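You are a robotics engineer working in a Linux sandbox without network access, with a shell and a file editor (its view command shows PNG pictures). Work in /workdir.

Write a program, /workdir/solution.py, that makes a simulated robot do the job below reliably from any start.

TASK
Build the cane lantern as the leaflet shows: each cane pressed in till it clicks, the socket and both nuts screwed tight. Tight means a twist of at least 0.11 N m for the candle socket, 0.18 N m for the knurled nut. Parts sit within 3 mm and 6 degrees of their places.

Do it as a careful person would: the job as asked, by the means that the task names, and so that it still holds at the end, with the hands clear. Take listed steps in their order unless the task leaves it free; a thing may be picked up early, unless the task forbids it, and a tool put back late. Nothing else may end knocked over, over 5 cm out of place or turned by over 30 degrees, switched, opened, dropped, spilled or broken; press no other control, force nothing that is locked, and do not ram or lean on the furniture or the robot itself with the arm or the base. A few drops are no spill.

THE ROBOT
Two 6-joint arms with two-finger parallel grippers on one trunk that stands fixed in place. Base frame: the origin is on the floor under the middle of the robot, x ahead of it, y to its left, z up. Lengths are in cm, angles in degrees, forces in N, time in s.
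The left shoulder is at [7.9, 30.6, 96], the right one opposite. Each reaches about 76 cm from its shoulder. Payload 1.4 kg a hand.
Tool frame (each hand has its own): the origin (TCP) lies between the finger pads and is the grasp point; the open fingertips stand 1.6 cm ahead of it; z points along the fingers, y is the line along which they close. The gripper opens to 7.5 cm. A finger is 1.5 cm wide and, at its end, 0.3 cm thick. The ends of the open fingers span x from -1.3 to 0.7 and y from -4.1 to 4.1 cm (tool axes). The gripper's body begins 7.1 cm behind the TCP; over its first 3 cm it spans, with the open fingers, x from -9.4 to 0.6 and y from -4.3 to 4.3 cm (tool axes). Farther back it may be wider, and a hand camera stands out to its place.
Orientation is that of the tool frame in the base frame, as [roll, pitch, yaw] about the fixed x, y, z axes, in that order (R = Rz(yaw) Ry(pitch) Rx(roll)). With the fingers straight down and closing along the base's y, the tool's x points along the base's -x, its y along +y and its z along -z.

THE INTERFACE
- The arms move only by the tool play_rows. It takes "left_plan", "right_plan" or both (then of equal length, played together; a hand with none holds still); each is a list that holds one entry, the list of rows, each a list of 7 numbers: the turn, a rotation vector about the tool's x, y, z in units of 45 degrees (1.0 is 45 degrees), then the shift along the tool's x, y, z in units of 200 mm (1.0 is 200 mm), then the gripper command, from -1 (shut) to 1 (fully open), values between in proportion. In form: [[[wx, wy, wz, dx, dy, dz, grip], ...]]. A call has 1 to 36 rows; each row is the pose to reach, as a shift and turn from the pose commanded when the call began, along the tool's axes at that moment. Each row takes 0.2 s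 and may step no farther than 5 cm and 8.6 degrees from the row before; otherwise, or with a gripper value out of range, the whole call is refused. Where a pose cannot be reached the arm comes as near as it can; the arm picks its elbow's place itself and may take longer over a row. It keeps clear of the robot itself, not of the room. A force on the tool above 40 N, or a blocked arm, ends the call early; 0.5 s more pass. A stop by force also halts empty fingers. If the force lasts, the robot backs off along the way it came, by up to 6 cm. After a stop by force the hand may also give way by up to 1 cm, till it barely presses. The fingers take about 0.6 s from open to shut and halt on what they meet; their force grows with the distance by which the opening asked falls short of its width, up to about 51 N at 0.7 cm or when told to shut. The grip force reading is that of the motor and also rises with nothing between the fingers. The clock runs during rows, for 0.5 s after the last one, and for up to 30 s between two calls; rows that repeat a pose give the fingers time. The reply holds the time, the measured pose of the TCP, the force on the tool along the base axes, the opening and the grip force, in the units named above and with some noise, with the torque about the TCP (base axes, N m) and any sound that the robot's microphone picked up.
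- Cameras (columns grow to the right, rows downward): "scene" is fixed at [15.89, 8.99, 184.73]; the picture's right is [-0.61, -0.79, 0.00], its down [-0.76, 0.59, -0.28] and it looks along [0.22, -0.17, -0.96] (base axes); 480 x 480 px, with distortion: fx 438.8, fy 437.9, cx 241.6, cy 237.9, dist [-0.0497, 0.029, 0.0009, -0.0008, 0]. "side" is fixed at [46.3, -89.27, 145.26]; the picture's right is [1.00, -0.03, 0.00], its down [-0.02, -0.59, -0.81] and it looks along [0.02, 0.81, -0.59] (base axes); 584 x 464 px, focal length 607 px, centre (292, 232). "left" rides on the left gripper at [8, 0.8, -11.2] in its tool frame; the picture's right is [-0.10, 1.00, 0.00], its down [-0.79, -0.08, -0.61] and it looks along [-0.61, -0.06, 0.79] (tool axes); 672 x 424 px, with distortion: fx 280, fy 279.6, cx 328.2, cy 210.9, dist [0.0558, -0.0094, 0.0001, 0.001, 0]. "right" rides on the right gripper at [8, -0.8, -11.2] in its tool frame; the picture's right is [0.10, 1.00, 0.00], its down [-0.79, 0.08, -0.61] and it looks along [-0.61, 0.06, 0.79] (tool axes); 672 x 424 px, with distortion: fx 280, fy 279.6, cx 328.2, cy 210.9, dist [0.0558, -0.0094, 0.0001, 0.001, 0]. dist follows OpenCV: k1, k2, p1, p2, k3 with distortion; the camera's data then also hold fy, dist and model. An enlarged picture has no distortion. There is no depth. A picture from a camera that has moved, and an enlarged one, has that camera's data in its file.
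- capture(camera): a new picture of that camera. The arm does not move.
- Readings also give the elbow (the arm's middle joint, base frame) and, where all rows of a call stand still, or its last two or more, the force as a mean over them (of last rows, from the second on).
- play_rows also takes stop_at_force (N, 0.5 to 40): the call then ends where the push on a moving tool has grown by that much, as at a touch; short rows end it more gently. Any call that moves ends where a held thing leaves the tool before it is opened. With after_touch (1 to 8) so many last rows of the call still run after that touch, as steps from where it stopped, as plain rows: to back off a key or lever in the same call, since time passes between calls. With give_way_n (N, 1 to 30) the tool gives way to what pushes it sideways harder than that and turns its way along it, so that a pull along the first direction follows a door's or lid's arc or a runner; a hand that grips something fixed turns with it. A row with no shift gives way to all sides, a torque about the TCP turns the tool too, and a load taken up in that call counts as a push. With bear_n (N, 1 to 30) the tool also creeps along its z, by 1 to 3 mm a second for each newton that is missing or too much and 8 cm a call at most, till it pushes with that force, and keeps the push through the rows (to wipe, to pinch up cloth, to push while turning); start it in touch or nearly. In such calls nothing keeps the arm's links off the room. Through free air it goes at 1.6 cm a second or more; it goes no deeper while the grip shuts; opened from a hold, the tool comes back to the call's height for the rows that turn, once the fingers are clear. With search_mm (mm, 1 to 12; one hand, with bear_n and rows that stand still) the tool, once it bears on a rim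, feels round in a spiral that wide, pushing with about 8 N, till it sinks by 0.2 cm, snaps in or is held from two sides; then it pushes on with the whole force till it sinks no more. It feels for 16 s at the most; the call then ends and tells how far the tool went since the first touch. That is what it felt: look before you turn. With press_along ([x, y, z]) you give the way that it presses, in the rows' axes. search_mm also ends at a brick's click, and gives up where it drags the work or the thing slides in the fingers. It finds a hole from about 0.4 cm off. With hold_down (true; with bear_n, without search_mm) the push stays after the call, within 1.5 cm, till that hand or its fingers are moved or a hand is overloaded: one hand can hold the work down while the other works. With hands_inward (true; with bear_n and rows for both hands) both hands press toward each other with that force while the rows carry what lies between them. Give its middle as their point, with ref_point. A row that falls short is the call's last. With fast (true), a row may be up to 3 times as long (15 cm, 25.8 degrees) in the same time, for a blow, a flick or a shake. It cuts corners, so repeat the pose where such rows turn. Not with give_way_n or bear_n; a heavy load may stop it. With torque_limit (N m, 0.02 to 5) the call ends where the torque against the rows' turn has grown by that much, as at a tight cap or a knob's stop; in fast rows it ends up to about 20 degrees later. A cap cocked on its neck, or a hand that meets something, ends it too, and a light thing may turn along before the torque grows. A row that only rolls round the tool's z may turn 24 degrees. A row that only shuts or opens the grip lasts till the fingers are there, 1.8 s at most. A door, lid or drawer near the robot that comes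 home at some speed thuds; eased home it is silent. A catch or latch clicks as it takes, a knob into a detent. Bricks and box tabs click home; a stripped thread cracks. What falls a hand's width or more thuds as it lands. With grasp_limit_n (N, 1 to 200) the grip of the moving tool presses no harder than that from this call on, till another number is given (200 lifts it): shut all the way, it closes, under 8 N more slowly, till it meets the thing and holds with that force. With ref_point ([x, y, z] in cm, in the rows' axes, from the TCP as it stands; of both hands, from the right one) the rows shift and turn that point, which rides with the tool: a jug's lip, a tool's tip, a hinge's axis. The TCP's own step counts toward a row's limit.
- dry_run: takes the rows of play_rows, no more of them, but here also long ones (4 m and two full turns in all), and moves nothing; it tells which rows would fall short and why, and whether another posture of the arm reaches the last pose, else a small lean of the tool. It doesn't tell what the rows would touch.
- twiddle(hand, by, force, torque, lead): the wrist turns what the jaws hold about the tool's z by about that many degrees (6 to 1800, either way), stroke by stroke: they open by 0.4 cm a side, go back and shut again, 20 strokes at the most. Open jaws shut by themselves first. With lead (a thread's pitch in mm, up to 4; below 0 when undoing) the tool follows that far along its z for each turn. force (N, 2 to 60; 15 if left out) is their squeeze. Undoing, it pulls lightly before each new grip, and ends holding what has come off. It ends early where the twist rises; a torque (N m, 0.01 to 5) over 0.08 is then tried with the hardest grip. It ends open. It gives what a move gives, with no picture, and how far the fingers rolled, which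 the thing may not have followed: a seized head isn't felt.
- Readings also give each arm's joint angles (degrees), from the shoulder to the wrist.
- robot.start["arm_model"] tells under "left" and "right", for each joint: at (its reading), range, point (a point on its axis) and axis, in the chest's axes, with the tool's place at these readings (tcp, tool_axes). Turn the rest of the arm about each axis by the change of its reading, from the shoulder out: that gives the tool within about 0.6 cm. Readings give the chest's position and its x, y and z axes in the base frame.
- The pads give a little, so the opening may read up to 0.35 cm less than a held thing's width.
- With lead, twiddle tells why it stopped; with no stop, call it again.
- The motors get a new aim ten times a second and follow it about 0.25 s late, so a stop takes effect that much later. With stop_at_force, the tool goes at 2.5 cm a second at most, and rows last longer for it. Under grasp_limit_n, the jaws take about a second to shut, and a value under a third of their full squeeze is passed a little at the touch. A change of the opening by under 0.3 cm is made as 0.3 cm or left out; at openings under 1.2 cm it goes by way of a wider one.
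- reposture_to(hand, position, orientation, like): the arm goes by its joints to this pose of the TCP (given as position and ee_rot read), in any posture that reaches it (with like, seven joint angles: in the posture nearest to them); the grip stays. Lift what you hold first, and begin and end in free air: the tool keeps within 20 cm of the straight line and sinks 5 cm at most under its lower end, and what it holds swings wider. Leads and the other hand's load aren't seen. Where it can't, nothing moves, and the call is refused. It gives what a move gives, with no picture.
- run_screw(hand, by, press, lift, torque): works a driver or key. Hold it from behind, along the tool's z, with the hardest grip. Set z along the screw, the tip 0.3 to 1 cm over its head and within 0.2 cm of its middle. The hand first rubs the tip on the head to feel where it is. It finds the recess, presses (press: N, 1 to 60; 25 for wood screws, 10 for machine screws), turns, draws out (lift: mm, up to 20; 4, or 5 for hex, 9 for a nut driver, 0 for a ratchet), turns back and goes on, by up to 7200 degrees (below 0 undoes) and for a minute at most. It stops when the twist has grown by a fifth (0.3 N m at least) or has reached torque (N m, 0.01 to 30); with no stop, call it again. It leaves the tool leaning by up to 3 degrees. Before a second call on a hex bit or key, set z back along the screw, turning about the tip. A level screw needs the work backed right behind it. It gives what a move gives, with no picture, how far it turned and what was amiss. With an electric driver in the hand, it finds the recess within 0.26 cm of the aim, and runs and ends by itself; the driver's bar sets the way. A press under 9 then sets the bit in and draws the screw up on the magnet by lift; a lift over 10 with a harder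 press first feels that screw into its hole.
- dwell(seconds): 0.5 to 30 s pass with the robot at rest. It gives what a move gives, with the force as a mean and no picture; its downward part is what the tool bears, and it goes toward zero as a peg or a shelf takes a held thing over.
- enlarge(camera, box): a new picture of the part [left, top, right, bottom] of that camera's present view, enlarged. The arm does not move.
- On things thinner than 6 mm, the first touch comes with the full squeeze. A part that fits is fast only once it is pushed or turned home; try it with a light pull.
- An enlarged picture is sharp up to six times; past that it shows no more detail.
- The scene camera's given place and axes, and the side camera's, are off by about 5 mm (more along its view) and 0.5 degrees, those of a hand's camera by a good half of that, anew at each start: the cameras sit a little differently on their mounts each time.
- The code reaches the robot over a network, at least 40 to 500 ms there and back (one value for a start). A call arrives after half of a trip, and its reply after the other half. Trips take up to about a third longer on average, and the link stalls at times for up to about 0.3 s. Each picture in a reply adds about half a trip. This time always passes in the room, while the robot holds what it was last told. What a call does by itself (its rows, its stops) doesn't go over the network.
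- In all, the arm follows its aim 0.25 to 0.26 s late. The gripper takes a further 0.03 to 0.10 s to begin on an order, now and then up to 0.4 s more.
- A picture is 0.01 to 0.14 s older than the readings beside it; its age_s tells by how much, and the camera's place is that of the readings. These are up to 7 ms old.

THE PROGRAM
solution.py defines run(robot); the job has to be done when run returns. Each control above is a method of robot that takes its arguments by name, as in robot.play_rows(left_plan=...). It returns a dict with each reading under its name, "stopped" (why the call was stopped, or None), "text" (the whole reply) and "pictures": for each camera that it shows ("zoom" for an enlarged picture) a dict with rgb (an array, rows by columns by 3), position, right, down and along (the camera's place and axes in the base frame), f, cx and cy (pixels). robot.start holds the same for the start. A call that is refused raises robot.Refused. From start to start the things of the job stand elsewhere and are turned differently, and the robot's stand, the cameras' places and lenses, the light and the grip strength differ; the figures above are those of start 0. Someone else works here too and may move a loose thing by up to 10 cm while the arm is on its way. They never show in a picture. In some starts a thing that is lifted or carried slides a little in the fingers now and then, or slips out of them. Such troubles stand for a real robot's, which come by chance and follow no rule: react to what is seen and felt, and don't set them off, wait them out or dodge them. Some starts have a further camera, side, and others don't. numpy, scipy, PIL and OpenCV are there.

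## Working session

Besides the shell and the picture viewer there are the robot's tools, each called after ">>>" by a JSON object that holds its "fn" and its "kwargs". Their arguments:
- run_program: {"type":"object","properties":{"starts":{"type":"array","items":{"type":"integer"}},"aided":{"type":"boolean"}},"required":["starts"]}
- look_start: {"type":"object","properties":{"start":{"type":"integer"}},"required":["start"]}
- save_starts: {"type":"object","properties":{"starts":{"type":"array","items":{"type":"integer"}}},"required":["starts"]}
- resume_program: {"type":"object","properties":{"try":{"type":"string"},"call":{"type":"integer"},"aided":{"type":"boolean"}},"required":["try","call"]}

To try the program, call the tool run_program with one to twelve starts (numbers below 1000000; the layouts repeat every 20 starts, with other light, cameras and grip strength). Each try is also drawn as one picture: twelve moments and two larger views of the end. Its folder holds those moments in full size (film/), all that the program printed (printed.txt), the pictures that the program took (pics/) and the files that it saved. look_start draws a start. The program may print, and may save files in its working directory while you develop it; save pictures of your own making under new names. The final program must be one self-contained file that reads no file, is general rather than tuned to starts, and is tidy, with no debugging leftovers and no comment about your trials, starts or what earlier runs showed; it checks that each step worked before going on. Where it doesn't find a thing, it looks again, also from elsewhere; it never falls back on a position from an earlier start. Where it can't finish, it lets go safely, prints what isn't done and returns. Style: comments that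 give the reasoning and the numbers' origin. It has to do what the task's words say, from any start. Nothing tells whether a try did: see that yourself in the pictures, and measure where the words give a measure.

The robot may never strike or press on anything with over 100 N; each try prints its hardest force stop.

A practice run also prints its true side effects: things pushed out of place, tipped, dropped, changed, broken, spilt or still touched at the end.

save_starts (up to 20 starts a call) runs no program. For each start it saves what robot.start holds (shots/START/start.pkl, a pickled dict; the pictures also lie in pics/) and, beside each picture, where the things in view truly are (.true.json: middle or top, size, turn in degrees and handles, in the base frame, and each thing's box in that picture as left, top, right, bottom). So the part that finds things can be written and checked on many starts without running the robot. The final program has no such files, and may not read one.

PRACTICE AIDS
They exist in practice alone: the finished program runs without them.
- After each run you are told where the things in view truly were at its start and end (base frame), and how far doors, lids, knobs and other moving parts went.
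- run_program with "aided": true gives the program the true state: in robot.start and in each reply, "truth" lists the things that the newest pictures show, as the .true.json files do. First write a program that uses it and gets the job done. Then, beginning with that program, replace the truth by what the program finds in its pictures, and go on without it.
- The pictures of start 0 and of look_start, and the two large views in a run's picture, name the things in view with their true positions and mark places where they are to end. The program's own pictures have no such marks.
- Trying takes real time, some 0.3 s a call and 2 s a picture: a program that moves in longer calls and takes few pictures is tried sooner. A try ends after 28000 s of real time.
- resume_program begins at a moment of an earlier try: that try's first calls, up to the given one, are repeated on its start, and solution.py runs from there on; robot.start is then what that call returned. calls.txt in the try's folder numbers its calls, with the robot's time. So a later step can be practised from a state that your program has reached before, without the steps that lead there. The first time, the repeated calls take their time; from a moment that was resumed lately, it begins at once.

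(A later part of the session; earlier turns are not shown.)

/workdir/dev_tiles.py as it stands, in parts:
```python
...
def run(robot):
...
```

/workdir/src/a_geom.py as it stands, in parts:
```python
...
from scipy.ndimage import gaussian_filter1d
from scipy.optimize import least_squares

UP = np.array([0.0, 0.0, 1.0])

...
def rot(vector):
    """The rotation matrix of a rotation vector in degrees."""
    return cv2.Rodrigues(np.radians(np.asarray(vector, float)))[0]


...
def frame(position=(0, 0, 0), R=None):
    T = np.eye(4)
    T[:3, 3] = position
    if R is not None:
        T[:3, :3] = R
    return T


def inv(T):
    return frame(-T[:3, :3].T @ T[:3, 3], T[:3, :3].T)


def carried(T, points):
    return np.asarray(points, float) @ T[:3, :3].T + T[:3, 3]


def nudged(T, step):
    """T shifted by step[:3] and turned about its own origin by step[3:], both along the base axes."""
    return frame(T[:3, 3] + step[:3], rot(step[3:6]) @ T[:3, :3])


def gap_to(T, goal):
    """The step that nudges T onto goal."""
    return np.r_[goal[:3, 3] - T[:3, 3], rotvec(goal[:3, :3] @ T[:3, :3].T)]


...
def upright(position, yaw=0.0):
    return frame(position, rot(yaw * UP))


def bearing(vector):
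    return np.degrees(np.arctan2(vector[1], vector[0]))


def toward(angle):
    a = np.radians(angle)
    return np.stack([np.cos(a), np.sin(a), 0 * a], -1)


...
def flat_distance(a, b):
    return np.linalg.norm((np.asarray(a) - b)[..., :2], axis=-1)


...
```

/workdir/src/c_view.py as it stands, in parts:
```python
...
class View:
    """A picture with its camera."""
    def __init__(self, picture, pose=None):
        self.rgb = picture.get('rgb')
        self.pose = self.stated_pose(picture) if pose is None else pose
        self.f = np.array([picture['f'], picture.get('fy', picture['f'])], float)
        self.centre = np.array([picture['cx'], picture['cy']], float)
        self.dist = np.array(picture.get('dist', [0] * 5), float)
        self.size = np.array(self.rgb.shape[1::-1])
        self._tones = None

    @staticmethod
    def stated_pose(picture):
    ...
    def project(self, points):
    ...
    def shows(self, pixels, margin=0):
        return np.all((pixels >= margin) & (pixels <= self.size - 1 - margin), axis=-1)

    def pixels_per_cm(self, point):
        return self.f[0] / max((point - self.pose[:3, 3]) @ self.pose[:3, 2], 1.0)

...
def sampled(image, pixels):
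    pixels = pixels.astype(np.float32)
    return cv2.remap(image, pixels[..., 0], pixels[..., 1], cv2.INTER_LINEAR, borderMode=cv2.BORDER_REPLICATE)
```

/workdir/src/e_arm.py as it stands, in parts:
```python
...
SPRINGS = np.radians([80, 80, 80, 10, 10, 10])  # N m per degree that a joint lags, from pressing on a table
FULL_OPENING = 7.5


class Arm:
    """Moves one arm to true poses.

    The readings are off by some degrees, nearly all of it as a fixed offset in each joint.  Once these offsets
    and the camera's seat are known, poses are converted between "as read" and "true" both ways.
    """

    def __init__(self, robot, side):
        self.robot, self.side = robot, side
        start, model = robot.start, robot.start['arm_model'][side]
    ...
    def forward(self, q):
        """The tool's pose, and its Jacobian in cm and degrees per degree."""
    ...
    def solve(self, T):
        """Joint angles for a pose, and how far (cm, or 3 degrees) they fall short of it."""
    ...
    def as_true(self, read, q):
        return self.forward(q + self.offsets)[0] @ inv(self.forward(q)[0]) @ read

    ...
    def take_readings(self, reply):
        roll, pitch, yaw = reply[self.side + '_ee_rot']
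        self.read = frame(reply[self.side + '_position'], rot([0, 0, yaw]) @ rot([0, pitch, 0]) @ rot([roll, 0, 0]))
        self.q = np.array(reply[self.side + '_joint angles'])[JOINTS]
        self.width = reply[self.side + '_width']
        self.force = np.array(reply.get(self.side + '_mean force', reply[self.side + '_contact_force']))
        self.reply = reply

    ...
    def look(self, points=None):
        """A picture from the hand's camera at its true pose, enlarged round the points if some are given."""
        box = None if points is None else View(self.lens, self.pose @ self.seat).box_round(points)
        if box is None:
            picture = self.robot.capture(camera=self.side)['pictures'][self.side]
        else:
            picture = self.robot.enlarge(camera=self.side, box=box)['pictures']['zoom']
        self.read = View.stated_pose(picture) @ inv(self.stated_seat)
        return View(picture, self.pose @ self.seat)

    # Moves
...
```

View /workdir/tmp/m.png

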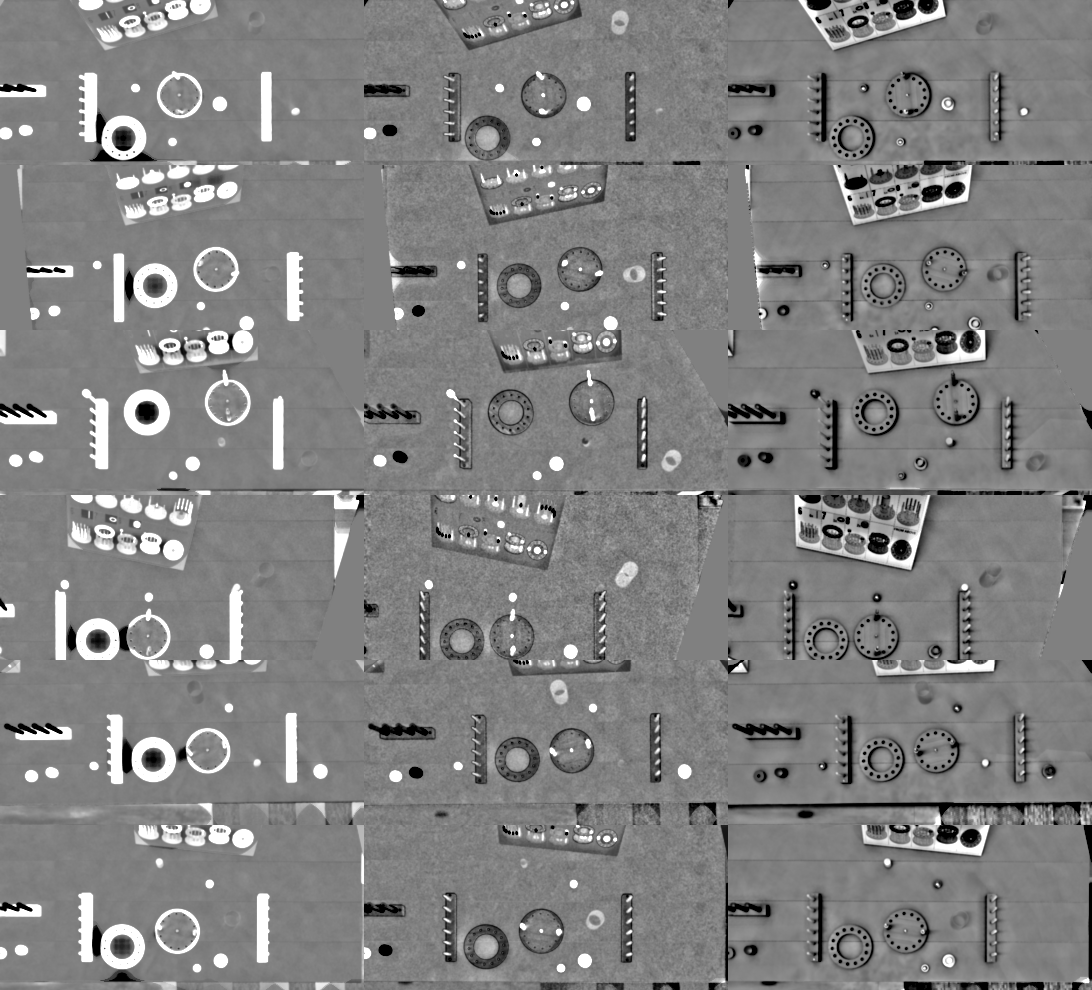

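```bash
cd /workdir && cat > src/b_parts.py <<'E'

# ---------------------------------------------------------------- the parts

# Pictures are turned into three tones (see tones_of).  A material is the mix of them that steps down by about 1
# from a part to what lies behind it.
WOOD = (1.2, 0.0, 0.0)
BRASS = (0.0, 4.0, 0.0)
BAMBOO = (0.8, 5.0, 0.0)  # yellower than the wood, so that it shows against the foot as well
WAX = (4.0, 0.0, 0.7)
PANE = (0.0, 35.0, 0.0)
SHADE = (0.0, 0.0, -1.5)


class Shape:
    """A part as upright barrels (x, y, radius, bottom, top, material) and holes (x, y, radius, z, material).

    The origin is the middle of its underside.  Screens are barrels that hide edges but are not fitted.
    """

    def __init__(self, barrels=(), holes=(), screens=()):
        self.barrels, self.holes, self.screens = list(barrels), list(holes), list(screens)

    def __add__(self, other):
        return Shape(self.barrels + other.barrels, self.holes + other.holes, self.screens + other.screens)

    def at(self, offset):
        x, y, z = offset
        shifted = [[(a + x, b + y, r, low + z, high + z, m) for a, b, r, low, high, m in group]
                   for group in (self.barrels, self.screens)]
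        return Shape(shifted[0], [(a + x, b + y, r, h + z, m) for a, b, r, h, m in self.holes], shifted[1])

    def as_screen(self):
        return Shape(screens=self.barrels + self.screens)

    @property
    def radius(self):
        return max(np.hypot(x, y) + r for x, y, r, *_ in self.barrels)

    @property
    def height(self):
        return max(barrel[4] for barrel in self.barrels)

    def hull(self, margin):
        """Points round the part, with a margin."""
        ring = toward(np.arange(0, 360, 30))
        return np.vstack([[x, y, z] + (r + margin) * ring for x, y, r, low, high, _ in self.barrels for z in (low, high)])


# Sizes were measured in enlarged pictures.  Foot and ring share 14 stations; the posts stand at 0 and 7.
PLATE_RADIUS, RING_BORE, STATION_RADIUS = 7.8, 4.6, 6.2
FOOT_TOP, RING_HEIGHT, POST_SHOULDER, POST_TOP = 1.8, 1.4, 7.6, 10.0
CANE_RADIUS, CANE_LENGTH, CANE_SEAT = 0.45, 8.2, 0.6  # a cane ends as high above the table in rack and foot
RACK_TOP, RACK_PITCH, RACK_SIZE = 2.4, 3.8, (23.0, 3.3)
STATION_ANGLES = np.arange(14) * 360 / 14
STATIONS = STATION_RADIUS * toward(STATION_ANGLES)
POSTS = (0, 7)
HOLES = [k for k in range(14) if k not in POSTS]

POST = Shape([(0, 0, 0.7, FOOT_TOP, POST_SHOULDER, BRASS), (0, 0, 0.42, POST_SHOULDER, POST_TOP, BRASS)])
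BARE_FOOT = Shape([(0, 0, PLATE_RADIUS, 0, FOOT_TOP, WOOD)]) + POST.at(STATIONS[0]) + POST.at(STATIONS[7])
FOOT_HOLE = Shape(holes=[(0, 0, 0.47, FOOT_TOP - 0.08, SHADE)])
FOOT = sum((FOOT_HOLE.at(STATIONS[k]) for k in HOLES), BARE_FOOT)
RING = Shape([(0, 0, PLATE_RADIUS, 0, RING_HEIGHT, WOOD)],
             [(x, y, 0.52, RING_HEIGHT - 0.2, SHADE) for x, y, _ in STATIONS])
CANE = Shape([(0, 0, CANE_RADIUS, 0.06, CANE_LENGTH - 0.06, BAMBOO)])
SOCKET = Shape([(0, 0, 2.4, 0, 0.4, BRASS), (0, 0, 1.4, 0.4, 3.0, BRASS)])
CANDLE = Shape([(0, 0, 1.1, 0, 3.35, WAX)])
GLASS = Shape([(0, 0, 2.8, 0, 7.6, PANE)])
NUT = Shape([(0, 0, 1.3, 0, 1.3, BRASS)])

E
cat > src/d_fit.py <<'E'

# ---------------------------------------------------------------- fitting a part's outline to a picture

def ray_hits(eye, points, barrel, margin):
    """Where the rays from eye through points enter a barrel: 1 at the point itself, inf for a miss."""
    x, y, radius, low, high = barrel[:5]
    start, ray = eye[:2] - [x, y], points - eye
    a, b = np.sum(ray[:, :2] ** 2, 1) + 1e-9, ray[:, :2] @ start
    square = b * b - a * (start @ start - (radius + margin) ** 2)
    half = np.sqrt(np.maximum(square, 0)) / a
    levels = (np.array([[low - margin], [high + margin]]) - eye[2]) / (ray[:, 2] + 1e-9)
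    enter, leave = np.maximum(-b / a - half, levels.min(0)), np.minimum(-b / a + half, levels.max(0))
    return np.where((square > 0) & (enter < leave), enter, np.inf)


def outline(shape, eye):
    """Points on the edges that are seen from eye, with their tangents, outward directions and materials."""
    def circle(x, y, radius, z):
        out = toward(np.linspace(0, 360, int(np.clip(30 * radius, 20, 120)), endpoint=False))
        return [x, y, z] + radius * out, np.cross(UP, out), out

    edges = []
    for index, (x, y, radius, low, high, material) in enumerate(shape.barrels):
        for z, side in ((high, -1), (low, 1)):  # from above, the far half of the top and the near half of the base
            points, along, out = circle(x, y, radius, z)
            seen = side * np.sum((eye - points) * out, 1) > 0
            edges.append((points[seen], along[seen], out[seen], material, index))
        distance = flat_distance(eye, [x, y, 0])
        heights = np.arange(low + 0.1, high, 0.2)[:, None]
        for side in (-1, 1) if distance > radius else ():
            out = toward(bearing(eye - [x, y, 0]) + side * np.degrees(np.arccos(radius / distance)))
            points = [x, y, 0] + radius * out + heights * UP
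            edges.append((points, 0 * points + UP, 0 * points + out, material, index))
    edges += [(*circle(*hole[:4]), hole[4], -1) for hole in shape.holes]

    points, along, out = (np.vstack([edge[k] for edge in edges]) for k in range(3))
    materials = np.vstack([np.tile(edge[3], (len(edge[0]), 1)) for edge in edges])
    owner = np.concatenate([np.full(len(edge[0]), edge[4]) for edge in edges])
    seen = np.ones(len(points), bool)
    for index, barrel in enumerate(shape.barrels + shape.screens):
        in_front = ray_hits(eye, points, barrel, 0.1) < 0.96
        alike = np.all(materials == barrel[5], 1) & (ray_hits(eye, points, barrel, 0.05) < np.inf)
        seen &= (owner == index) | ~(in_front | alike)
    return points[seen], along[seen], out[seen], materials[seen]


class Fit:
    """The pose at which a shape matches a picture, starting from a guess that may be reach cm off.

    spread holds how far the pose may be expected to differ from the guess: three shifts and three turns, along
    and about the axes of the frame `about` (the part's own if none is given).  support is the share of the
    outline in sight that has an edge on it.
    """

    def __init__(self, view, shape, guess, spread, reach, about=None):
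        self.view, self.shape, self.guess, self.spread = view, shape, guess, np.array(spread, float)
        self.about = guess if about is None else about
        self.step = np.zeros(6)
        self.scale = view.pixels_per_cm(carried(guess, shape.height / 2 * UP))
        self.support, self.count = 0.0, 0
        if not self.trace():
            return
        span = min(reach, 0.25 + reach / 5)
        if reach > span:
            self.adjust(self.normals @ self.best_shift(reach), np.ones(self.count), reach)
        for span in (span, span, max(span / 2, 0.15), 0.15, 0.1):
            if not self.trace():
                return
            self.adjust(*self.find_edges(span), span / 4)
        if self.trace():
            offsets, weights = self.find_edges(0.2)
            self.on_edge = (weights > 0.5) & (np.abs(offsets) < 0.8 + 0.05 * self.scale)
            self.support = self.on_edge.mean()

    def pose_at(self, step):
        return self.about @ frame(step[:3], rot(step[3:])) @ inv(self.about) @ self.guess

    @property
    def pose(self):
        return self.pose_at(self.step)

    def trace(self):
        """Project the outline at the present pose; False if too little of it is in sight."""
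        view, pose = self.view, self.pose
        points, along, out, materials = outline(self.shape, carried(inv(pose), view.pose[:3, 3]))
        pixels, ahead, outside = (view.project(carried(pose, points + 0.01 * d)) for d in (0, along, out))
        normals = (ahead - pixels)[:, ::-1] * [1, -1]
        normals /= np.linalg.norm(normals, axis=1)[:, None] + 1e-12
        normals *= np.sign(np.sum(normals * (outside - pixels), 1))[:, None]
        seen = view.shows(pixels, 4) & ~view.covered(pixels)
        self.points, self.pixels, self.normals, self.materials = points[seen], pixels[seen], normals[seen], materials[seen]
        self.count = seen.sum()
        return self.count >= 12

    def best_shift(self, reach):
        """The shift in the picture that puts most of the outline on edges, tried in a shrunken copy."""
        shrink = min(1.0, (3 + 8 / reach) / self.scale)
        small = cv2.GaussianBlur(cv2.resize(self.view.tones, None, fx=shrink, fy=shrink, interpolation=cv2.INTER_AREA), (0, 0), 1)
        steps = np.arange(-int(reach * self.scale * shrink), int(reach * self.scale * shrink) + 1)
        shifts = np.stack(np.meshgrid(steps, steps), -1).reshape(-1, 2)
        places = (self.pixels[:, None] + 0.5) * shrink - 0.5 + shifts
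        drop = sampled(small, places - self.normals[:, None]) - sampled(small, places + self.normals[:, None])
        score = np.clip(np.einsum('nsc,nc->ns', drop, self.materials), -0.1, 0.5).mean(0)
        return shifts[np.argmax(score * (1 - 0.1 * np.sum(shifts ** 2, 1) / steps[-1] ** 2))] / shrink

    def find_edges(self, span):
        """How many pixels outward of each outline point the clearest edge lies, and a weight for it."""
        blur = max(1.0, 0.025 * self.scale, 0.1 * span * self.scale)
        pitch = blur / 3
        rim = 8  # samples at either end that only feed the smoothing
        half = int(span * self.scale / pitch) + 1
        offsets = np.arange(-half - rim, half + rim + 1) * pitch
        line = self.pixels[:, None] + self.normals[:, None] * offsets[:, None]
        beside = self.normals[:, None, ::-1] * [1, -1] * blur
        tones = np.mean([sampled(self.view.tones, line + k * beside) for k in (-1.5, 0, 1.5)], 0)
        profile = np.einsum('nsc,nc->ns', tones, self.materials)
        drop = -gaussian_filter1d(profile, 3, order=1)[:, rim:-rim] * 3 * np.hypot(1, 1.4 / blur) * np.sqrt(2 * np.pi)
        offsets = offsets[rim:-rim]
        peak = np.argmax((drop * (1 - 0.5 * (offsets / offsets[-1]) ** 2))[:, 1:-1], 1) + 1
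        before, top, after = (drop[np.arange(len(peak)), peak + k] for k in (-1, 0, 1))
        between = np.clip((before - after) / np.minimum(2 * (before - 2 * top + after), -1e-9), -1, 1)
        return offsets[peak] + between * pitch, np.clip(top / 0.3, 0, 1) ** 2

    def adjust(self, offsets, weights, tolerance):
        """Move the pose so that the outline goes out by offsets, heeding misses beyond tolerance (cm) less."""
        def misses(step):
            moved = self.view.project(carried(self.pose_at(step), self.points)) - self.pixels
            return (np.sum(moved * self.normals, 1) - offsets) / self.scale

        # Neighbouring points err alike, so the whole outline counts as 20 measurements of 0.03 cm each.
        worth = weights * 20 / self.count / max(0.03, tolerance / 2) ** 2
        for _ in range(4):
            miss = misses(self.step)
            slopes = np.stack([misses(self.step + 0.01 * unit) - miss for unit in np.eye(6)], 1) / 0.01
            weighted = slopes.T * worth / (1 + (miss / tolerance) ** 2)
            self.step = self.step - np.linalg.solve(weighted @ slopes + np.diag(self.spread ** -2),
                                                    weighted @ miss + self.step / self.spread ** 2)

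E
python3 - <<'E'
s=open('/workdir/src/c_view.py').read()
s=s.replace("        self._tones = None\n\n    @static","        self.fingers = []  # corner points of each finger, if the camera rides on a hand\n        self._tones = None\n\n    @static")
s=s.replace("    def pixels_per_cm(",'''    def covered(self, pixels):
        """Which pixels show a finger."""
        hidden = np.zeros(len(pixels), bool)
        for corners in self.fingers:
            sides = ConvexHull(self.project(corners)).equations
            hidden |= np.all(pixels @ sides[:, :2].T + sides[:, 2] < 0, 1)
        return hidden

    def pixels_per_cm(''')
open('/workdir/src/c_view.py','w').write(s)
s=open('/workdir/src/a_geom.py').read()
s=s.replace("from scipy.optimize import least_squares\n","from scipy.optimize import least_squares\nfrom scipy.spatial import ConvexHull\n")
open('/workdir/src/a_geom.py','w').write(s)
s=open('/workdir/src/e_arm.py').read()
s=s.replace('''FULL_OPENING = 7.5

''','''FULL_OPENING = 7.5

# A finger in slices: z in the tool frame, x of its back edge (the front edge is at 0.6), and its inner and outer
# faces as distances from the pad.  The ends are from the robot's description, the rest is from pictures.
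FINGER = np.array([[1.6, -0.6, 0.0, 0.3], [-0.7, -2.55, 0.0, 0.7], [-4.9, -6.2, 0.5, 2.2], [-7.1, -9.4, 0.8, 2.4]])


def finger_corners(opening, side, margin):
    return np.array([[x, side * (opening / 2 + y), z + margin] for z, back, inner, outer in FINGER
                     for x in (back - margin, 0.6 + margin) for y in (inner - margin, outer + margin)])

''')
s=s.replace('''        return View(picture, self.pose @ self.seat)
''','''        view = View(picture, self.pose @ self.seat)
        view.fingers = [carried(self.pose, finger_corners(self.width, side, 0.2)) for side in (-1, 1)]
        return view
''')
open('/workdir/src/e_arm.py','w').write(s)
E
cat > lib.py <<'E'
import glob,pickle,sys,time,json
for _f in sorted(glob.glob('/workdir/src/[a-x]_*.py')): exec(compile(open(_f).read(),_f,'exec'))
np.set_printoptions(precision=2,suppress=True,linewidth=160)
def overlay(fit,im=None):
    im=fit.view.rgb[...,::-1].copy() if im is None else im
    for c in fit.view.fingers:
        p=fit.view.project(c);cv2.polylines(im,[np.int32(p[ConvexHull(p).vertices])],True,(255,128,0),1)
    if hasattr(fit,'on_edge'):
      for p,o in zip(fit.pixels,fit.on_edge): cv2.circle(im,tuple(np.int32(p*16)),12,(0,255,0) if o else (0,0,255),-1,cv2.LINE_AA,4)
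    return im
class FakeRobot:
    def __init__(s,st): s.start=st
E
cat > t6.py <<'E'
from lib import *
ims=[];out={}
for run in('004_start0','004_start1','004_start20'):
    data,st=pickle.load(open(f'runs/{run}/data.pkl','rb'));T={t['name']:t for t in st['truth']}
    arms={s:Arm(FakeRobot(st),s) for s in('left','right')}
    for i,d in enumerate(data):
        foot=d['h']=='right';t=T['lantern foot' if foot else 'lantern ring'];a=arms[d['h']];a.take_readings(d['r'])
        v=View(d['pic']);v.fingers=[carried(v.pose@inv(a.seat),finger_corners(7.5,s,.2)) for s in(-1,1)]
        G=upright([*t['centre'][:2],74],t['yaw']);t0=time.time()
        f=Fit(v,FOOT if foot else RING,G,[2,2,2,6,6,6],4.0);f=Fit(v,f.shape,f.pose,[2,2,2,6,6,6],.3)
        out.setdefault((run,d['h']),[]).append((a.q,a.read,inv(v.pose)@f.pose,G,f.support))
        if run=='004_start0' and i in(0,7,23,30): ims.append(overlay(f))
    for h in arms: print(run,h,np.array([o[4] for o in out[run,h]]),time.time()-t0)
pickle.dump(out,open('tmp/fits2.pkl','wb'))
cv2.imwrite('tmp/m.png',np.vstack([np.hstack(ims[:2]),np.hstack(ims[2:4])]))
E
python3 t6.py
```

```text
Traceback (most recent call last):
  File "/workdir/t6.py", line 5, in <module>
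    arms={s:Arm(FakeRobot(st),s) for s in('left','right')}
            ~~~^^^^^^^^^^^^^^^^^
  File "/workdir/src/e_arm.py", line 41, in __init__
    self.lens = start['pictures'][side]
                ~~~~~^^^^^^^^^^^^
KeyError: 'pictures'
```

```bash
cd /workdir && sed -i "s|    arms={s:Arm|    st['pictures']=pickle.load(open(f'shots/{int(run[9:])%20}/start.pkl','rb'))['pictures'];arms={s:Arm|; s|v.pose@inv(a.seat)|a.read|" t6.py && python3 t6.py
```

```text
004_start0 left [0.98 0.93 0.94 0.92 0.99 1.   0.91 0.94 0.99 0.96 0.93 1.   0.98 0.98 0.99 0.99 0.94 0.98 0.93 0.98 0.92 0.97] 0.09234094619750977
004_start0 right [0.8  0.78 0.76 0.81 0.76 0.88 0.8  0.84 0.84 0.83 0.87 0.84 0.79 0.91 0.85 0.79 0.92 0.81 0.91 0.87 0.91 0.85] 0.09260702133178711
004_start1 left [0.94 0.93 0.94 0.94 0.96 0.96 0.95 1.   0.97 0.98 0.94 0.95 0.95 0.88 0.97 0.99 1.   1.   0.95 0.97 0.98 0.99] 0.08437752723693848
004_start1 right [0.78 0.81 0.8  0.78 0.77 0.79 0.82 0.83 0.77 0.81 0.78 0.77 0.82 0.77 0.79 0.81 0.78 0.79 0.82 0.81 0.77 0.78] 0.08457827568054199
004_start20 left [0.9  0.88 0.9  0.85 0.9  0.92 0.87 0.85 0.91 0.86 0.86 0.88 0.87 0.89 0.94 0.92 0.9  0.93 0.89 0.9  0.88 0.87] 0.08730316162109375
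004_start20 right [0.81 0.79 0.78 0.83 0.78 0.86 0.79 0.85 0.87 0.83 0.84 0.83 0.8  0.89 0.84 0.81 0.89 0.86 0.86 0.88 0.87 0.84] 0.08752107620239258
```

View /workdir/tmp/m.png

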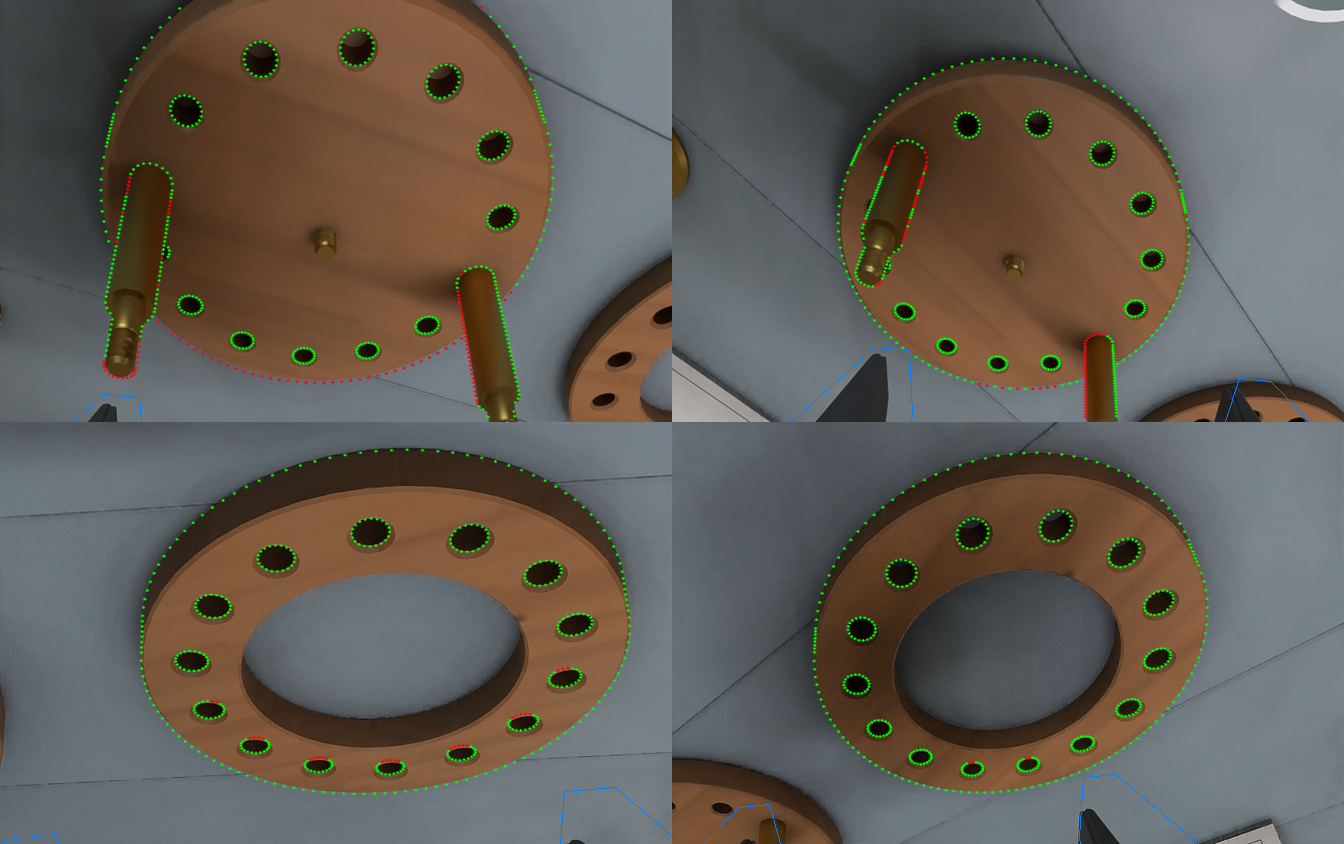

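```bash
cd /workdir && cat > t7.py <<'E'
from lib import *
F={True:[],False:[]}
for run in('004_start0','004_start1','004_start20'):
    data,st=pickle.load(open(f'runs/{run}/data.pkl','rb'));T={t['name']:t for t in st['truth']}
    st['pictures']=pickle.load(open(f'shots/{int(run[9:])%20}/start.pkl','rb'))['pictures'];arms={s:Arm(FakeRobot(st),s) for s in('left','right')}
    for i,d in enumerate(data):
        foot=d['h']=='right';t=T['lantern foot' if foot else 'lantern ring'];a=arms[d['h']];a.take_readings(d['r'])
        v=View(d['pic']);v.fingers=[carried(a.read,finger_corners(7.5,s,.4)) for s in(-1,1)]
        G=upright([*t['centre'][:2],74],t['yaw'])
        f=Fit(v,FOOT if foot else RING,G,[2,2,2,6,6,6],4.0);f=Fit(v,f.shape,f.pose,[2,2,2,6,6,6],.3)
        F[foot].append((f,*f.find_edges(.3)))
for foot in(True,False):
    rows=[];n=len(F[foot]);names='toprim_z RH hole_r hole_z post_r thin_r posttop_z postbase_z'.split()
    for j,(f,off,w) in enumerate(F[foot]):
        P=f.points;m=f.materials;hole=m[:,2]<0;wood=m[:,0]>1;br=m[:,1]>3
        st=STATIONS[np.linalg.norm(P[:,None,:2]-STATIONS[None,:,:2],axis=2).argmin(1)];o=(P-st)*[1,1,0];rr=np.linalg.norm(o,axis=1);o/=rr[:,None]
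        zt=f.shape.barrels[0][4]
        D=[(wood&(abs(P[:,2]-zt)<.01))[:,None]*UP,(~wood)[:,None]*st/STATION_RADIUS,hole[:,None]*o,hole[:,None]*UP,(br&(rr>.6))[:,None]*o,(br&(rr<.6))[:,None]*o,(br&(P[:,2]>9.6))[:,None]*UP,(br&(P[:,2]<1.81))[:,None]*UP]
        mis=lambda X:((f.view.project(X)-f.pixels)*f.normals).sum(1)/f.scale
        J=np.zeros((len(P),8+6*n))
        for k,d in enumerate(D):J[:,k]=mis(carried(f.pose,P+.01*d))/.01
        for k in range(6):J[:,8+6*j+k]=mis(carried(f.pose_at(f.step+.01*np.eye(6)[k]),P))/.01
        rows.append((J,off/f.scale,w))
    J,b,w=(np.concatenate([r[k] for r in rows]) for k in range(3));x=np.zeros(J.shape[1])
    for it in range(8):
        W=w/(1+((J@x-b)/(.1 if it<3 else .03))**2);x=np.linalg.solve(J.T*W@J+1e-3*np.eye(len(x)),J.T*W@b)
    print(foot,dict(zip(names,np.round(x[:8],3).tolist())),np.median(abs(J@x-b)))
E
python3 t7.py; python3 -c "
import json;print([(t['name'],t['size']) for t in json.load(open('/workdir/shots/0/pics/000_scene.true.json'))][:20])" 2>&1 | cut -c1-900; ls shots/0 shots/0/pics
```

```text
True {'toprim_z': -0.354, 'RH': 0.018, 'hole_r': -0.02, 'hole_z': -0.171, 'post_r': -0.067, 'thin_r': -0.039, 'posttop_z': -0.28, 'postbase_z': -0.174} 0.011665323267053674
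False {'toprim_z': -0.196, 'RH': 0.017, 'hole_r': -0.033, 'hole_z': -0.055, 'post_r': 0.0, 'thin_r': 0.0, 'posttop_z': 0.0, 'postbase_z': 0.0} 0.00850592105688663
Traceback (most recent call last):
  File "<string>", line 2, in <module>
    import json;print([(t['name'],t['size']) for t in json.load(open('/workdir/shots/0/pics/000_scene.true.json'))][:20])
                        ~^^^^^^^^
TypeError: string indices must be integers, not 'str'
shots/0:
pics
start.pkl

shots/0/pics:
000_left.json
000_left.png
000_left.true.json
000_right.json
000_right.png
000_right.true.json
000_scene.json
000_scene.png
000_scene.true.json
000_side.json
000_side.png
000_side.true.json
```

```bash
cd /workdir && python3 - <<'E'
s=open('src/b_parts.py').read()
s=s.replace("= 1.8, 1.4, 7.6, 10.0","= 1.6, 1.4, 7.6, 10.0")
s=s.replace("POST = Shape([(0, 0, 0.7, FOOT_TOP, POST_SHOULDER, BRASS), (0, 0, 0.42, POST_SHOULDER, POST_TOP, BRASS)])",
"# The outlines end where the chamfers begin, a little under the top faces.\nPOST = Shape([(0, 0, 0.64, FOOT_TOP, POST_SHOULDER, BRASS), (0, 0, 0.39, POST_SHOULDER, POST_TOP - 0.25, BRASS)])")
s=s.replace("BARE_FOOT = Shape([(0, 0, PLATE_RADIUS, 0, FOOT_TOP, WOOD)])","BARE_FOOT = Shape([(0, 0, 7.78, 0, FOOT_TOP - 0.15, WOOD)])")
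s=s.replace("(0, 0, 0.47, FOOT_TOP - 0.08, SHADE)","(0, 0, 0.45, FOOT_TOP - 0.05, SHADE)")
s=s.replace("Shape([(0, 0, PLATE_RADIUS, 0, RING_HEIGHT, WOOD)]","Shape([(0, 0, 7.78, 0, RING_HEIGHT - 0.2, WOOD)]").replace("0.52, RING_HEIGHT - 0.2, SHADE","0.49, RING_HEIGHT - 0.25, SHADE")
open('src/b_parts.py','w').write(s)
E
python3 t6.py; cat > t8.py <<'E'
from lib import *
out=pickle.load(open('tmp/fits2.pkl','rb'))
for (run,h),obs in out.items():
    st=pickle.load(open(f'shots/{int(run[9:])%20}/start.pkl','rb'));a=Arm(FakeRobot(st),h)
    for grav in(0,1):
      def res(x,obs=obs):
        seat=a.stated_seat@frame(x[6:9],rot(x[9:12]));P=nudged(obs[0][3],np.r_[x[12:15],0,0,x[15]]);r=[]
        for q,read,CP,G,sup in obs:
            J=a.forward(q)[1]
            a.offsets=x[:6]+grav*x[16:22]*(J[2]-a.forward(obs[0][0])[1][2])
            r.append(gap_to(a.as_true(read,q)@seat@CP,P)/[.05,.05,.05,.2,.2,.2])
        return np.r_[np.ravel(r),x[:12]/[.6,1.5,1.5,3,3,4,.25,.25,.25,.35,.35,.35],x[12:16]/[1,1,1,3],x[16:]/10]
      r=least_squares(res,np.zeros(22));e=r.fun[:6*len(obs)].reshape(-1,6)*[.05,.05,.05,.2,.2,.2]
      print(run,h,r.x[:6],r.x[6:12],r.x[12:16],r.x[16:]*grav,'\n      rms',np.sqrt((e**2).mean(0)).round(3).tolist())
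E
python3 t8.py
```

```text
004_start0 left [1.   1.   1.   1.   0.97 1.   1.   1.   1.   1.   1.   1.   1.   0.99 0.99 0.97 1.   0.97 1.   0.97 1.   1.  ] 0.08952951431274414
004_start0 right [0.98 1.   0.98 0.96 0.98 0.99 1.   0.99 0.97 0.99 0.99 0.93 0.98 1.   1.   0.94 1.   0.99 1.   0.93 1.   0.97] 0.08980369567871094
004_start1 left [0.95 1.   0.89 0.93 1.   0.93 0.93 1.   1.   0.97 0.9  0.92 0.9  0.93 0.95 0.99 1.   0.99 0.92 0.98 0.98 1.  ] 0.08933806419372559
004_start1 right [1.   1.   0.99 0.98 0.96 0.99 1.   0.99 0.99 0.99 0.98 0.99 1.   0.98 1.   0.99 0.99 1.   0.98 1.   1.   0.99] 0.08957767486572266
004_start20 left [1.   1.   1.   1.   0.99 1.   1.   1.   1.   1.   1.   1.   1.   1.   0.99 0.99 1.   0.99 1.   0.99 1.   1.  ] 0.08146166801452637
004_start20 right [0.99 1.   0.98 0.97 0.99 0.98 0.99 0.99 0.97 0.99 0.98 0.95 0.99 1.   0.99 0.94 0.99 0.99 0.99 0.91 0.99 0.97] 0.08166909217834473
004_start0 right [-0.17 -0.33  1.34 -2.   -0.61  5.06] [ 0.38  0.08 -0.6  -0.15 -0.   -0.16] [ 0.13  0.56 -0.34  0.5 ] [0. 0. 0. 0. 0. 0.] 
      rms [0.041, 0.056, 0.035, 0.125, 0.109, 0.101]
004_start0 right [-0.17 -0.39  1.13 -1.67 -0.61  5.01] [ 0.37  0.01 -0.54 -0.14  0.01 -0.15] [ 0.12  0.56 -0.28  0.55] [ 0.   -0.64 -0.9  -0.44 -0.37  0.6 ] 
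      rms [0.042, 0.054, 0.032, 0.131, 0.103, 0.101]
004_start0 left [ 0.1   0.45 -0.56 -3.26 -0.44 -1.66] [ 0.12 -0.6  -0.18 -0.11  0.39  0.25] [ 1.58 -0.41 -0.26 -0.49] [0. 0. 0. 0. 0. 0.] 
      rms [0.06, 0.085, 0.081, 0.163, 0.148, 0.103]
004_start0 left [ 0.1  -0.43 -0.83 -2.18 -0.42 -1.62] [ 0.11 -0.59 -0.22 -0.09  0.4   0.26] [ 1.34 -0.28  0.47 -0.45] [-0.   -2.2   1.19 -3.54 -0.89 -0.18] 
      rms [0.054, 0.081, 0.072, 0.155, 0.16, 0.102]
004_start1 right [-0.15  0.04  0.51  0.71 -0.49  1.96] [ 0.04 -0.13 -0.18 -0.32 -0.38 -0.27] [-0.46  0.3   0.1  -0.27] [0. 0. 0. 0. 0. 0.] 
      rms [0.05, 0.064, 0.049, 0.155, 0.175, 0.08]
004_start1 right [-0.15  0.04  0.25  0.94 -0.48  1.93] [ 0.02 -0.06 -0.22 -0.27 -0.36 -0.25] [-0.44  0.31  0.29 -0.24] [-0.   -0.18 -0.54  0.06  0.95 -0.13] 
      rms [0.051, 0.064, 0.046, 0.153, 0.174, 0.08]
004_start1 left [-0.07 -0.52  1.2   0.22 -0.58 -3.14] [ 0.1   0.03 -0.19 -0.32  0.24  0.14] [-0.58 -0.01  0.08 -0.82] [0. 0. 0. 0. 0. 0.] 
      rms [0.052, 0.077, 0.033, 0.108, 0.115, 0.11]
004_start1 left [-0.07 -0.71  1.04  0.57 -0.46 -3.18] [ 0.09 -0.15 -0.04 -0.27  0.22  0.14] [-0.65  0.01  0.05 -0.87] [ 0.   -0.75  1.35 -3.3  -1.73  0.96] 
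      rms [0.046, 0.075, 0.031, 0.104, 0.107, 0.109]
004_start20 right [-0.17 -0.27  1.42 -2.12 -0.6   4.93] [ 0.33  0.07 -0.43 -0.09  0.12 -0.02] [ 0.12  0.56 -0.43  0.57] [0. 0. 0. 0. 0. 0.] 
      rms [0.038, 0.074, 0.033, 0.112, 0.108, 0.114]
004_start20 right [-0.17 -0.16  1.15 -1.91 -0.59  4.87] [ 0.32  0.04 -0.4  -0.07  0.14  0.  ] [ 0.18  0.58 -0.4   0.62] [-0.   -0.44 -1.63  0.33  0.41  0.05] 
      rms [0.039, 0.074, 0.027, 0.108, 0.095, 0.114]
004_start20 left [ 0.1   0.47 -0.55 -3.28 -0.46 -1.66] [-0.02 -0.02 -0.01 -0.01  0.29  0.23] [ 1.6  -0.41 -0.28 -0.62] [0. 0. 0. 0. 0. 0.] 
      rms [0.065, 0.071, 0.083, 0.182, 0.141, 0.094]
004_start20 left [ 0.1  -0.35 -0.95 -2.13 -0.43 -1.59] [-0.03 -0.08 -0.   -0.    0.31  0.25] [ 1.38 -0.29  0.38 -0.55] [-0.   -2.27  0.92 -3.84 -1.24 -0.22] 
      rms [0.06, 0.065, 0.072, 0.171, 0.158, 0.095]
```

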